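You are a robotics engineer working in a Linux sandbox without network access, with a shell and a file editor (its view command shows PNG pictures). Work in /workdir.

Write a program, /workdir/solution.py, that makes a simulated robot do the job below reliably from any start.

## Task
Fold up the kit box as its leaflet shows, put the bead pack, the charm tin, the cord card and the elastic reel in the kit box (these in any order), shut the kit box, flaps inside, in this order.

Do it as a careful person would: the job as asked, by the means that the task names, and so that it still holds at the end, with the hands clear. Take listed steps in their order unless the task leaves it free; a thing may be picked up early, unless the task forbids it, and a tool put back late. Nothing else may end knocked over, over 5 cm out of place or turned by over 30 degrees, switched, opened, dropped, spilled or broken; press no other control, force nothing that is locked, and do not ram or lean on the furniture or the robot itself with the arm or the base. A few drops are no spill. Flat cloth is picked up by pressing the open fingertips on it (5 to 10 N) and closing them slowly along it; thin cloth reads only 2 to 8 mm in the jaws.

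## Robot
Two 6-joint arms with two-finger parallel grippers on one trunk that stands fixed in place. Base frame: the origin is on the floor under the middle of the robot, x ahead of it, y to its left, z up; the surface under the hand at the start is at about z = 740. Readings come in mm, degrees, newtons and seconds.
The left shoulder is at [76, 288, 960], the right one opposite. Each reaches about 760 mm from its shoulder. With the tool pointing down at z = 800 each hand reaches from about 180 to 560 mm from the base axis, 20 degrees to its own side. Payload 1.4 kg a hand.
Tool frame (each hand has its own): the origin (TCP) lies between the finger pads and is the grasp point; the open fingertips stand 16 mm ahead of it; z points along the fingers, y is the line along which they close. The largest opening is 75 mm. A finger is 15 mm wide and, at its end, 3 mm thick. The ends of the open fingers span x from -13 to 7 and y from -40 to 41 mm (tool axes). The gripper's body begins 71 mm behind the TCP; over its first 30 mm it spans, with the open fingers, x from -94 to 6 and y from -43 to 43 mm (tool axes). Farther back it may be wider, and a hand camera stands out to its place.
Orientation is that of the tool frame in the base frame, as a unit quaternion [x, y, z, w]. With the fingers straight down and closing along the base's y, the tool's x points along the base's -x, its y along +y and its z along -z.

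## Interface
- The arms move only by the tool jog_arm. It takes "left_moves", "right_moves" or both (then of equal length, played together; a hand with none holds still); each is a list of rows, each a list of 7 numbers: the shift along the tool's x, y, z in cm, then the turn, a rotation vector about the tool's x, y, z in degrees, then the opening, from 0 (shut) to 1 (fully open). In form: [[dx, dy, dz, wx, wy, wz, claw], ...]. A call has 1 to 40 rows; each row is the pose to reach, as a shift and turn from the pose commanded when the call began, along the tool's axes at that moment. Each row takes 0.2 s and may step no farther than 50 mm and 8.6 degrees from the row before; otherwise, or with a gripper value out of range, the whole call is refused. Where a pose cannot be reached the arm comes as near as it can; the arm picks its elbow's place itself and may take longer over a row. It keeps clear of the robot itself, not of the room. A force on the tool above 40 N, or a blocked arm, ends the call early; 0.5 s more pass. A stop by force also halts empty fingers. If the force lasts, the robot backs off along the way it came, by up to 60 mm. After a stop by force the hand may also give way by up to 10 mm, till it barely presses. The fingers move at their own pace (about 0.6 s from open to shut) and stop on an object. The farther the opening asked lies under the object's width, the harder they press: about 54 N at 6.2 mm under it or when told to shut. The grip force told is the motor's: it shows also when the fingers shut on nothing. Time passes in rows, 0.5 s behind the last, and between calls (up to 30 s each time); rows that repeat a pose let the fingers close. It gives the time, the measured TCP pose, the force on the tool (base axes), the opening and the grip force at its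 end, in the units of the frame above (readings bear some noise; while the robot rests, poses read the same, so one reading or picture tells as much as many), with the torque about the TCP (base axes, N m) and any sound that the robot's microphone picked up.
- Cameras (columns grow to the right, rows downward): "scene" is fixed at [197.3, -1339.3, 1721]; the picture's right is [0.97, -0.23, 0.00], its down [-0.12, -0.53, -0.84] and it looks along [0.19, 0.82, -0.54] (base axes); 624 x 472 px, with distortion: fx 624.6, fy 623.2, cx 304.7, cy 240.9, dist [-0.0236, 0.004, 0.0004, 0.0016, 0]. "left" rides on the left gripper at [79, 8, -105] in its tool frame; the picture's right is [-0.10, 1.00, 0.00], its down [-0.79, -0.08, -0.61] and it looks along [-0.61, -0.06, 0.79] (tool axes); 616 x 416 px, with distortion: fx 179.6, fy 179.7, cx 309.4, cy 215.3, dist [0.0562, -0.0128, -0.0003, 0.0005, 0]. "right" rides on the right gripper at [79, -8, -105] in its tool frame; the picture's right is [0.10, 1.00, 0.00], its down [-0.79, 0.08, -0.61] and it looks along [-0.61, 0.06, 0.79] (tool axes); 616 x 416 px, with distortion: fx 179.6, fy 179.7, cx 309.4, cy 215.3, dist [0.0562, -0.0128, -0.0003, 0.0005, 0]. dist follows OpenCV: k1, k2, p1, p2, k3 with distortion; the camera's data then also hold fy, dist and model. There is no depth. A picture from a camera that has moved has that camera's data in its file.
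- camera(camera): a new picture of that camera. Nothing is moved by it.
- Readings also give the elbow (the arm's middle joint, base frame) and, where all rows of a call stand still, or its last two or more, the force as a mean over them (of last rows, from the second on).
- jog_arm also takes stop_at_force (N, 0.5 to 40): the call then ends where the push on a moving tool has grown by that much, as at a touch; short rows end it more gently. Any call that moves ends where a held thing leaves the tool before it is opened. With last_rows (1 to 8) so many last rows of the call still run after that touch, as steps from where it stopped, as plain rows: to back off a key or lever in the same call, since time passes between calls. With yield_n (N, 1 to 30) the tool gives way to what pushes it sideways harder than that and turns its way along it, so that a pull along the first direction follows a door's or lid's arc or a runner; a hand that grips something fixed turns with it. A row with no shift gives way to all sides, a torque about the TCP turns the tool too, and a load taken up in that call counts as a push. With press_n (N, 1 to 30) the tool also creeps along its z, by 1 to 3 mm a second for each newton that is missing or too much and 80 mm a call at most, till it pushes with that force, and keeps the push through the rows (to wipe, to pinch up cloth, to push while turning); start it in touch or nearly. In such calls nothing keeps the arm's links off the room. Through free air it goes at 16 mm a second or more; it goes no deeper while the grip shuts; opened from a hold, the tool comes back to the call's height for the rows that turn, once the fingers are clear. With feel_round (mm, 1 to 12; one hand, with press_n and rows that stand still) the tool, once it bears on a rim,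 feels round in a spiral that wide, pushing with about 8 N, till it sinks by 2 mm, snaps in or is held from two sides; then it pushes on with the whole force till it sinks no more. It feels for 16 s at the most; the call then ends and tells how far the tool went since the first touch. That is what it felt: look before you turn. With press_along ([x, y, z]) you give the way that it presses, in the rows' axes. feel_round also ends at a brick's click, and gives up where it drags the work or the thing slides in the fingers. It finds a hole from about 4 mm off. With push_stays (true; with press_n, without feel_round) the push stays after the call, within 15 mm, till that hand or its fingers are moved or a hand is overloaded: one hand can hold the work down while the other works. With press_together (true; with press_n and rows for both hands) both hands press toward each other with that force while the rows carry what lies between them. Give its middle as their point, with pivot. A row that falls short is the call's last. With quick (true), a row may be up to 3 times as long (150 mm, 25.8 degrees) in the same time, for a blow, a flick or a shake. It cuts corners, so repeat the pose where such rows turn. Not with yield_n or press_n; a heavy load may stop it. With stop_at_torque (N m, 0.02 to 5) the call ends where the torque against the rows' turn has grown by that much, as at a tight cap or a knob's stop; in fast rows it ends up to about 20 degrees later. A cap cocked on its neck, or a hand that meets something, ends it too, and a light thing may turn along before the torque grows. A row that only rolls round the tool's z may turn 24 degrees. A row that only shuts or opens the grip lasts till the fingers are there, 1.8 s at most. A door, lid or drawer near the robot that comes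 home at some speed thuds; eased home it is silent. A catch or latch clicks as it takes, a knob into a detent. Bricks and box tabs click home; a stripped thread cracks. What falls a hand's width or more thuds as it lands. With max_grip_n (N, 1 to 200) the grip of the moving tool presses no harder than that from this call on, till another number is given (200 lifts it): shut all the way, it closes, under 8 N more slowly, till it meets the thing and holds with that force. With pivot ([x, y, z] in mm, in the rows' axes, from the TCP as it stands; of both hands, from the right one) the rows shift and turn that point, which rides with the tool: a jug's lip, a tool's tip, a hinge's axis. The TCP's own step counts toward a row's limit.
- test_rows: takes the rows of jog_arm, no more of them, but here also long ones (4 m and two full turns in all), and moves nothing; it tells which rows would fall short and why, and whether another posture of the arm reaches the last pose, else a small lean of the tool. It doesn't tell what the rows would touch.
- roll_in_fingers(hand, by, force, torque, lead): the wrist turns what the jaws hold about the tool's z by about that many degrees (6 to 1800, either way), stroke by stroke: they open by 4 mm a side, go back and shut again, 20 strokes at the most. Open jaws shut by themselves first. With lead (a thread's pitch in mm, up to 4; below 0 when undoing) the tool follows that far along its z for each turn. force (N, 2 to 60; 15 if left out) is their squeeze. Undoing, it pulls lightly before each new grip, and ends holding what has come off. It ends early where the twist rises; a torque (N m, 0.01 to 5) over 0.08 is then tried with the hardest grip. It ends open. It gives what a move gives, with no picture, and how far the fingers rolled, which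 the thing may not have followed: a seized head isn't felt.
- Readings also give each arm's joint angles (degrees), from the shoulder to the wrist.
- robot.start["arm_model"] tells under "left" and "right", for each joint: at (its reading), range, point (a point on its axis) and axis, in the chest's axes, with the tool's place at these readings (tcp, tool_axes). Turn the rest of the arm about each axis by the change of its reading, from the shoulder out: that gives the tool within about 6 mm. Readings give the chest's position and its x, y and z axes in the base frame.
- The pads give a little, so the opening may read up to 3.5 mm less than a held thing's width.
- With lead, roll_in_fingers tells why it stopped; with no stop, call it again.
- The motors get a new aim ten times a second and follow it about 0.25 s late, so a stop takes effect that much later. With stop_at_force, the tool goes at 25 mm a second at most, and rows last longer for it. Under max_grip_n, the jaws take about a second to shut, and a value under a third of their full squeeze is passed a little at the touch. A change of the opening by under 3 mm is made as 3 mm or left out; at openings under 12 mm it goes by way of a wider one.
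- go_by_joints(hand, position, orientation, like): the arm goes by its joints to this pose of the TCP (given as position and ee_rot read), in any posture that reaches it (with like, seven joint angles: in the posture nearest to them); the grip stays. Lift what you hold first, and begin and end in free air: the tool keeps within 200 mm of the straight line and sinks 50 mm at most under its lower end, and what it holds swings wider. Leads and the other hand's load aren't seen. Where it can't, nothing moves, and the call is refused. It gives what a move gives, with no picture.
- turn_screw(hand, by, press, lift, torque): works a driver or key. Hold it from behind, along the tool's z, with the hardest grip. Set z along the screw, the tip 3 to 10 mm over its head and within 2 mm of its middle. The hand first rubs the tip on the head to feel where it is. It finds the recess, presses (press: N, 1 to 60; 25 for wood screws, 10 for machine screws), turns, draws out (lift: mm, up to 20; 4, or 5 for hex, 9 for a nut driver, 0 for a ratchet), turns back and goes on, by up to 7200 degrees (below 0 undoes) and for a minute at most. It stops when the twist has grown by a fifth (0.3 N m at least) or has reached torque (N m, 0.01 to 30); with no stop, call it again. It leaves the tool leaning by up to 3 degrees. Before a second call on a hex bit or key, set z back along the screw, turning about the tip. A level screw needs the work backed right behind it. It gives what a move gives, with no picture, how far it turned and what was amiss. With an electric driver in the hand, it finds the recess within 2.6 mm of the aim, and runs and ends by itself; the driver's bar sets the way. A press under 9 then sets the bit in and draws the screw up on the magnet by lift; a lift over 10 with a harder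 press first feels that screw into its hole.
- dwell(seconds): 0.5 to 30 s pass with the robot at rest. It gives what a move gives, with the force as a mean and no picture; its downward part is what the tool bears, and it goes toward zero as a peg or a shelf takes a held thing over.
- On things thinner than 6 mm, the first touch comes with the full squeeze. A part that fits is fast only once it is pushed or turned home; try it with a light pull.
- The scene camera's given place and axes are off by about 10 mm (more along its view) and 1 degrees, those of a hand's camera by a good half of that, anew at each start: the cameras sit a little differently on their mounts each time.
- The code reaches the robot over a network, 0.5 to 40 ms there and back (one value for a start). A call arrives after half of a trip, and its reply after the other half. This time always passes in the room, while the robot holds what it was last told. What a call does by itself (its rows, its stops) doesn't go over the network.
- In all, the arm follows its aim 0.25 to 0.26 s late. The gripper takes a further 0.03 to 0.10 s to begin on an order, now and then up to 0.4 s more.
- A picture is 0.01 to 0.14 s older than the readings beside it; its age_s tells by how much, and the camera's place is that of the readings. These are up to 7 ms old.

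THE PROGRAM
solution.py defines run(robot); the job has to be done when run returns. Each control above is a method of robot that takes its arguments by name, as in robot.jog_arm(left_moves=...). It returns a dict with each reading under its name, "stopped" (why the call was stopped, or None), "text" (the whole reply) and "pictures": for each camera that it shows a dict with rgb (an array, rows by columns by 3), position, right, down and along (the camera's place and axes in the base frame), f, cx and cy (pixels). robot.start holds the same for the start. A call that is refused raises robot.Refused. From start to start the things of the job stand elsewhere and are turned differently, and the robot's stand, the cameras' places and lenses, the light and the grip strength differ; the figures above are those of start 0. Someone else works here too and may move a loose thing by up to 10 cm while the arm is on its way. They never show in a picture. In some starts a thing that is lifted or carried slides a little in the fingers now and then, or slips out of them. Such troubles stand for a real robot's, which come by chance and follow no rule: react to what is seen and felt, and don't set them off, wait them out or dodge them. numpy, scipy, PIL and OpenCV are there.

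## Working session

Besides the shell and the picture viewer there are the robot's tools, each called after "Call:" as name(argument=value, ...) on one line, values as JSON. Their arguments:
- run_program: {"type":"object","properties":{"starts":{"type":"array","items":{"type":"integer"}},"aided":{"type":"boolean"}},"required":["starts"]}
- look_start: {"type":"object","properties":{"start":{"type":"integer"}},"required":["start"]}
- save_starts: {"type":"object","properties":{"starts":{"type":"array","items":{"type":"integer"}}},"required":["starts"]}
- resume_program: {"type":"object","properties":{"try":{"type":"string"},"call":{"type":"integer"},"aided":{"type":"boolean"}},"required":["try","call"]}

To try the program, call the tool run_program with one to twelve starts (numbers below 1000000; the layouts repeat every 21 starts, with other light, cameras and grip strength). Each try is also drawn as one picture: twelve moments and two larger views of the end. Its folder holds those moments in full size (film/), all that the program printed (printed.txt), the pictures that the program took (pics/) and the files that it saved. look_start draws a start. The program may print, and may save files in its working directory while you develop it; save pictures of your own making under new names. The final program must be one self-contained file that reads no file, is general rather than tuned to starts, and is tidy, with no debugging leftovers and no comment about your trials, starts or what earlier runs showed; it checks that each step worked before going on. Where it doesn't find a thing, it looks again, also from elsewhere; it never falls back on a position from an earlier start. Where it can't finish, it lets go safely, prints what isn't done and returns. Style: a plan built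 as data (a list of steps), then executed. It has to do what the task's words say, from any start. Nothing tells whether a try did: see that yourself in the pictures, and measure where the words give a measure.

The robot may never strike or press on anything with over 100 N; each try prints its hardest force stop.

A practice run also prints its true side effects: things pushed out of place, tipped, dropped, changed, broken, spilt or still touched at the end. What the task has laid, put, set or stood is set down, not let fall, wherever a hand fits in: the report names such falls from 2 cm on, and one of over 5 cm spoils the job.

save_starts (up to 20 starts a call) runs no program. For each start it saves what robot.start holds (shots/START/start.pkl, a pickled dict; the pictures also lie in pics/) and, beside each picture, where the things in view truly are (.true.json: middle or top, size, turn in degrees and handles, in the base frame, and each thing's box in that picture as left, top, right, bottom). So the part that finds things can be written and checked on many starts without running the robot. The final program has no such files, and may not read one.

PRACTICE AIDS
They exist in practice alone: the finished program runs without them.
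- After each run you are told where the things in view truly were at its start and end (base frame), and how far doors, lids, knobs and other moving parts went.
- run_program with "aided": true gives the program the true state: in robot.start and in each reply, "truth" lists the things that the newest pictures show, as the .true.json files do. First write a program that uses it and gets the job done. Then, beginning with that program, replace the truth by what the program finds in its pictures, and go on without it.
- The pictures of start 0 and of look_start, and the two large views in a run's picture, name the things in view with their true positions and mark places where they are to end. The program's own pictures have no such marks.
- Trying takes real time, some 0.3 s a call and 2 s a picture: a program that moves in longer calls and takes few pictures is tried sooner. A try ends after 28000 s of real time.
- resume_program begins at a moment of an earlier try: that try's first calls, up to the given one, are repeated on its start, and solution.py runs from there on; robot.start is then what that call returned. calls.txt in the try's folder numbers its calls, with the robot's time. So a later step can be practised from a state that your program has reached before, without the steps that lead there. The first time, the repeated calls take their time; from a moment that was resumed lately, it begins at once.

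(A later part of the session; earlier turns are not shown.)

```bash
cd /workdir && wc -l src/*.py && cat src/a_geometry.py src/b_card.py
```

```text
  215 src/a_geometry.py
  123 src/b_card.py
  354 src/c_vision.py
  173 src/d_motion.py
  122 src/e_scene.py
  133 src/f_planner.py
  105 src/g_strokes.py
  223 src/h_job.py
  402 src/i_steps.py
 1850 total
"""Fold up the kit box, put the four goods into it and shut it.

Lengths are in mm, angles in degrees and forces in N.  The box frame has its
origin on the table under the middle of the box's floor, x toward its right
side, y toward its lid and z up.  The job is the list PLAN at the end.
"""
import itertools
from dataclasses import dataclass, field
from functools import partial

import cv2
import numpy as np
from scipy import ndimage, sparse
from scipy.spatial import cKDTree
from scipy.spatial.transform import Rotation

HANDS = ("left", "right")
OTHER = {"left": "right", "right": "left"}
SIGN = {"left": -1.0, "right": 1.0}
TABLE = 740.0
X, Y, Z = np.eye(3)


class Failed(Exception):
    """A step did not have its effect."""


# ---------------------------------------------------------------- geometry

def cos(angle):
    return np.cos(np.radians(angle))


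def sin(angle):
    return np.sin(np.radians(angle))


def bearing(x, y):
    return np.degrees(np.arctan2(y, x))


def wrap(angle):
    return (angle + 180.0) % 360.0 - 180.0


def norm(v):
    return np.linalg.norm(v, axis=-1)


def unit(v):
    v = np.asarray(v, float)
    return v / np.maximum(norm(v), 1e-9)[..., None]


def turn(axis, angle):
    """The rotation by an angle about a unit axis."""
    x, y, z = axis
    skew = np.array([[0, -z, y], [z, 0, -x], [-y, x, 0]], float)
    return np.eye(3) + sin(angle) * skew + (1 - cos(angle)) * skew @ skew


def rotation_vector(R):
    return np.degrees(Rotation.from_matrix(R).as_rotvec())


def pose(R=np.eye(3), p=(0, 0, 0)):
    T = np.eye(4)
    T[:3, :3], T[:3, 3] = R, p
    return T


def shift(x=0.0, y=0.0, z=0.0):
    return pose(p=(x, y, z))


def inverse(T):
    return pose(T[:3, :3].T, -T[:3, :3].T @ T[:3, 3])


def apply(T, points):
    return np.asarray(points, float) @ T[:3, :3].T + T[:3, 3]


def about(point, axis, angle):
    """The turn about an axis through a point."""
    R = turn(axis, angle)
    return pose(R, point - R @ point)


def blend(A, B, share):
    step = rotation_vector(A[:3, :3].T @ B[:3, :3])
    return pose(A[:3, :3] @ turn(unit(step), share * norm(step)),
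                A[:3, 3] + share * (B[:3, 3] - A[:3, 3]))


def steps_between(A, B, mm, degrees):
    """How many steps of at most that size lead from one pose to another."""
    D = inverse(A) @ B
    return max(1, int(np.ceil(max(norm(D[:3, 3]) / mm, norm(rotation_vector(D[:3, :3])) / degrees))))


def on_table(places):
    """The frames at places (x, y, yaw) on the table."""
    places = np.asarray(places, float)
    T = np.zeros(places.shape[:-1] + (4, 4))
    T[..., 0, 0] = T[..., 1, 1] = cos(places[..., 2])
    T[..., 1, 0] = sin(places[..., 2])
    T[..., 0, 1] = -T[..., 1, 0]
    T[..., :2, 3] = places[..., :2]
    T[..., 2, 2:] = 1.0, TABLE
    T[..., 3, 3] = 1.0
    return T


def grid(*ranges):
    return np.stack(np.meshgrid(*ranges, indexing="ij"), -1).reshape(-1, len(ranges)).astype(float)


# ---------------------------------------------------------------- the arms

SHOULDER = {"left": np.array([60.0, 300.0, 960.0]), "right": np.array([60.0, -300.0, 960.0])}
SHOULDER_LINK, UPPER_ARM, FOREARM, FOREARM_BEND, WRIST_LINK = 20.0, 264.0, 252.2, 13.76, 74.0
WRIST_TO_TCP = np.array([44.0, 0.0, 166.3])
LIMITS = np.array([[-148, 173], [-88, 118], [2, 175], [-88, 88], [2, 178], [-118, 118]], float)
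APEX = np.array([6.5, 0.0, 15.5])       # the point of the shut fingers, in the tool frame
OPENING = 75.0


def arm_chain(hand, q):
    """The tool's pose, and a point on each joint's axis with that axis."""
    s = SIGN[hand]
    swing = turn(Z, s * q[0])
    shoulder = SHOULDER[hand] + SHOULDER_LINK * swing[:, 0]
    elbow = shoulder + UPPER_ARM * (swing @ turn(Y, q[1]))[:, 2]
    knuckle = elbow + FOREARM * (swing @ turn(Y, q[1] + q[2] - FOREARM_BEND))[:, 2]
    pitched = swing @ turn(Y, q[1] + q[2] + q[3])
    wrist = knuckle + WRIST_LINK * pitched[:, 2]
    R = pitched @ turn(X, s * (q[4] - 90)) @ turn(Z, s * q[5])
    points = np.array([SHOULDER[hand], shoulder, elbow, knuckle, wrist, wrist])
    axes = np.array([s * Z, swing[:, 1], swing[:, 1], swing[:, 1], s * pitched[:, 0], s * R[:, 2]])
    return pose(R, wrist + R @ WRIST_TO_TCP), points, axes


def tool_at(hand, q):
    return arm_chain(hand, q)[0]


def joints_for(hand, T):
    """The joint angles for tool poses; out of reach, the elbow's comes out overstretched."""
    s, R = SIGN[hand], T[..., :3, :3]
    w = T[..., :3, 3] - R @ WRIST_TO_TCP - SHOULDER[hand]
    heading = bearing(w[..., 0], w[..., 1])
    c, n = cos(heading)[..., None], sin(heading)[..., None]
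    ahead, aside = c * R[..., 0, :] + n * R[..., 1, :], c * R[..., 1, :] - n * R[..., 0, :]
    yaw = -np.degrees(np.arcsin(np.clip(aside[..., 2], -1, 1)))
    pitch = bearing(R[..., 2, 2], ahead[..., 2]) % 360
    roll = bearing(aside[..., 1], aside[..., 0])
    out = np.hypot(w[..., 0], w[..., 1]) - SHOULDER_LINK - WRIST_LINK * sin(pitch)
    up = w[..., 2] - WRIST_LINK * cos(pitch)
    span = np.hypot(out, up)
    cosine = (span ** 2 - UPPER_ARM ** 2 - FOREARM ** 2) / (2 * UPPER_ARM * FOREARM)
    bend = np.degrees(np.arccos(np.clip(cosine, -1, 1)))
    lift = bearing(up, out) - bearing(UPPER_ARM + FOREARM * cos(bend), FOREARM * sin(bend))
    elbow = bend + FOREARM_BEND - np.maximum(span - UPPER_ARM - FOREARM, 0)
    return np.stack([s * heading, lift, elbow, pitch - lift - elbow, 90 + s * yaw, s * roll], -1)


def joint_slack(q):
    """How far the joints stay from their limits and the elbow from being straight."""
    slack = np.minimum(q - LIMITS[:, 0], LIMITS[:, 1] - q).min(-1)
    return np.minimum(slack, 0.6 * (q[..., 2] - FOREARM_BEND - 18))


def hand_balls(hand):
    """Spheres (x, y, z, radius) in the tool frame that cover a gripper and its camera."""
    body = [(x, y, -86, 22) for x in (-76, -44, -12) for y in (-25, 25)]
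    neck = [(-44, 0, z, 33) for z in (-120, -145)] + [(-44, 0, -166, 40)]
    camera = [(80, -8 * SIGN[hand], -116, 24), (45, 0, -125, 10), (15, 0, -125, 10)]
    fingers = [(-20, 0, -50, 22), (-50, 0, -58, 20), (-8, 0, -18, 14)]
    return np.array(body + neck + camera + fingers, float)


BALLS = {hand: hand_balls(hand) for hand in HANDS}


def hands_apart(left, right):
    """The gap between the two hands at these tool poses."""
    a, b = apply(left, BALLS["left"][:, :3]), apply(right, BALLS["right"][:, :3])
    return (norm(a[:, None] - b) - BALLS["left"][:, 3, None] - BALLS["right"][:, 3]).min()


def attitude(toward, lean, pitch=0.0, side=1):
    """A downward tool whose jaws close along the bearing `toward` and which leans that way.

    The camera sits to the left of that bearing (side 1) or to its right (-1),
    and the hand also pitches toward the camera.
    """
    upright = np.column_stack([side * Y, side * X, -Z])
    return turn(Z, toward) @ turn(Y, lean) @ upright @ turn(Y, -pitch)


def facing(camera, pitch=0.0):
    """A downward tool with its camera toward a bearing."""
    return attitude(camera - 90, 0.0, pitch)


def reach(point, R, across=0.0):
    """The tool pose that brings the fingers' point, or one beside it along the jaws, to a point."""
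    return pose(R, np.asarray(point, float) - R @ (APEX + across * Y))


def tip_of(T):
    return apply(T, APEX)


# ---------------------------------------------------------------- the box's card

HALF_CARD = 1.5


@dataclass
class Panel:
    """A convex piece of the flat blank; it folds up about a crease through `hinge`."""
    parent: str
    hinge: tuple
    outward: tuple
    corners: np.ndarray

    def __post_init__(self):
        self.hinge = np.array([*self.hinge, HALF_CARD], float)
        self.outward = np.array([*self.outward, 0], float)
        self.axis = np.cross(self.outward, Z)
        self.corners = np.array(self.corners, float)
        self.width = ((self.corners - self.hinge[:2]) @ self.outward[:2]).max()
        edges = np.roll(self.corners, -1, 0) - self.corners
        self.normals = unit(edges[:, ::-1] * (1, -1))
        self.bounds = (self.normals * self.corners).sum(1)

    def covers(self, points):
        return (points[..., :2] @ self.normals.T <= self.bounds).all(-1)


def make_panels():
    def both(half):
        return half + [(-x, y) for x, y in half[::-1]]

    panels = {
        "floor": Panel(None, (0, 0), (0, 1), both([(96.5, -64), (96.5, 64)])),
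        "front wall": Panel("floor", (0, -64), (0, -1), both([(96.5, -107), (96.5, -64)])),
        "wall top": Panel("front wall", (0, -107), (0, -1), both([(93.5, -114), (93.5, -107)])),
        "inner wall": Panel("wall top", (0, -114), (0, -1), both([(90.9, -154.8), (93.5, -114)])),
        "back wall": Panel("floor", (0, 64), (0, 1), both([(96, 64), (96, 107)])),
        "lid": Panel("back wall", (0, 107), (0, 1), both([(92, 107), (92, 225)])),
        "flap": Panel("lid", (0, 225), (0, 1), both([(86.9, 225), (74.5, 260)])),
    }
    side = [(96.5, -61), (139.6, -61), (139.6, 61), (96.5, 61)]
    front_ear = [(99, -116.3), (127.8, -116.3), (137.8, -96.2), (137.8, -61), (99, -61)]
    back_ear = [(99, 61), (137.4, 61), (137.4, 93.7), (127, 113.8), (99, 113.8)]
    wing = [(92, 114), (99.2, 116.6), (113.4, 129.9), (126.1, 152.9), (126.1, 206.2), (92, 218.7)]
    for hand, s in SIGN.items():
        for name, parent, (x, y), outward, corners in (
                ("side", "floor", (96.5, 0), (s, 0), side),
                ("front ear", f"{hand} side", (118, -61), (0, -1), front_ear),
                ("back ear", f"{hand} side", (118, 61), (0, 1), back_ear),
                ("wing", "lid", (92, 180), (s, 0), wing)):
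            mirrored = (np.array(corners) * (s, 1))[::int(s)]
            panels[f"{hand} {name}"] = Panel(parent, (s * x, y), outward, mirrored)
    return panels


PANELS = make_panels()
NAMES = list(PANELS)
CREASES = NAMES[1:]


def lineage(name):
    """A panel and those that it hangs on."""
    return [name] + lineage(PANELS[name].parent) if name else []


MOVED_BY = np.array([[crease in lineage(name) for crease in CREASES] for name in NAMES])


def fold(angles):
    """Each panel's place in the box frame, as a motion from where it lies in the flat blank."""
    places = {"floor": np.eye(4)}
    for name in CREASES:
        panel = PANELS[name]
        places[name] = places[panel.parent] @ about(panel.hinge, panel.axis, angles.get(name, 0.0))
    return places


def rim_samples(spacing=4.0):
    """Points round the panels: their panel, place, outward normal and whether the card is cut there."""
    owners, points, normals = [], [], []
    for index, panel in enumerate(PANELS.values()):
        for a, b, normal in zip(panel.corners, np.roll(panel.corners, -1, 0), panel.normals):
            for along in np.arange(3.0, norm(b - a) - 2.5, spacing):
                point = a + along * unit(b - a)
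                if not (point[1] < -150 and 32 < abs(point[0]) < 74):       # the tabs
                    owners.append(index)
                    points.append([*point, HALF_CARD])
                    normals.append([*normal, 0.0])
    owners, points, normals = np.array(owners), np.array(points), np.array(normals)
    creased = np.any([panel.covers(points + 0.5 * normals) for panel in PANELS.values()], axis=0)
    return owners, points + HALF_CARD * normals * creased[:, None], normals, ~creased


def face_samples(spacing=12.0):
    """Points within the panels, with their panel."""
    points = grid(np.arange(-132, 133, spacing), np.arange(-150, 256, spacing), [HALF_CARD])
    owners = np.full(len(points), -1)
    for index, panel in enumerate(PANELS.values()):
        owners[(points[:, :2] @ panel.normals.T <= panel.bounds - 3).all(1)] = index
    return owners[owners >= 0], points[owners >= 0]


RIM_OWNER, RIM_POINT, RIM_NORMAL, RIM_CUT = rim_samples()
FACE_OWNER, FACE_POINT = face_samples()


def carried(places, owners, points):
    """Points of the flat blank, moved with their panels."""
    return np.einsum("nij,nj->ni", places[owners, :3, :3], points) + places[owners, :3, 3]


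def first_card(places, eye, rays):
    """How many times its length each ray from the eye goes till it meets the card."""
    nearest = np.full(len(rays), np.inf)
    for panel, place in zip(PANELS.values(), places):
        start, way = apply(inverse(place), eye), rays @ place[:3, :3]
        face = HALF_CARD + np.sign(start[2] - HALF_CARD) * HALF_CARD
        far = (face - start[2]) / np.where(abs(way[:, 2]) < 1e-9, 1e-9, way[:, 2])
        hit = (far > 0) & (far < nearest) & panel.covers(start + far[:, None] * way)
        nearest[hit] = far[hit]
    return nearest
```

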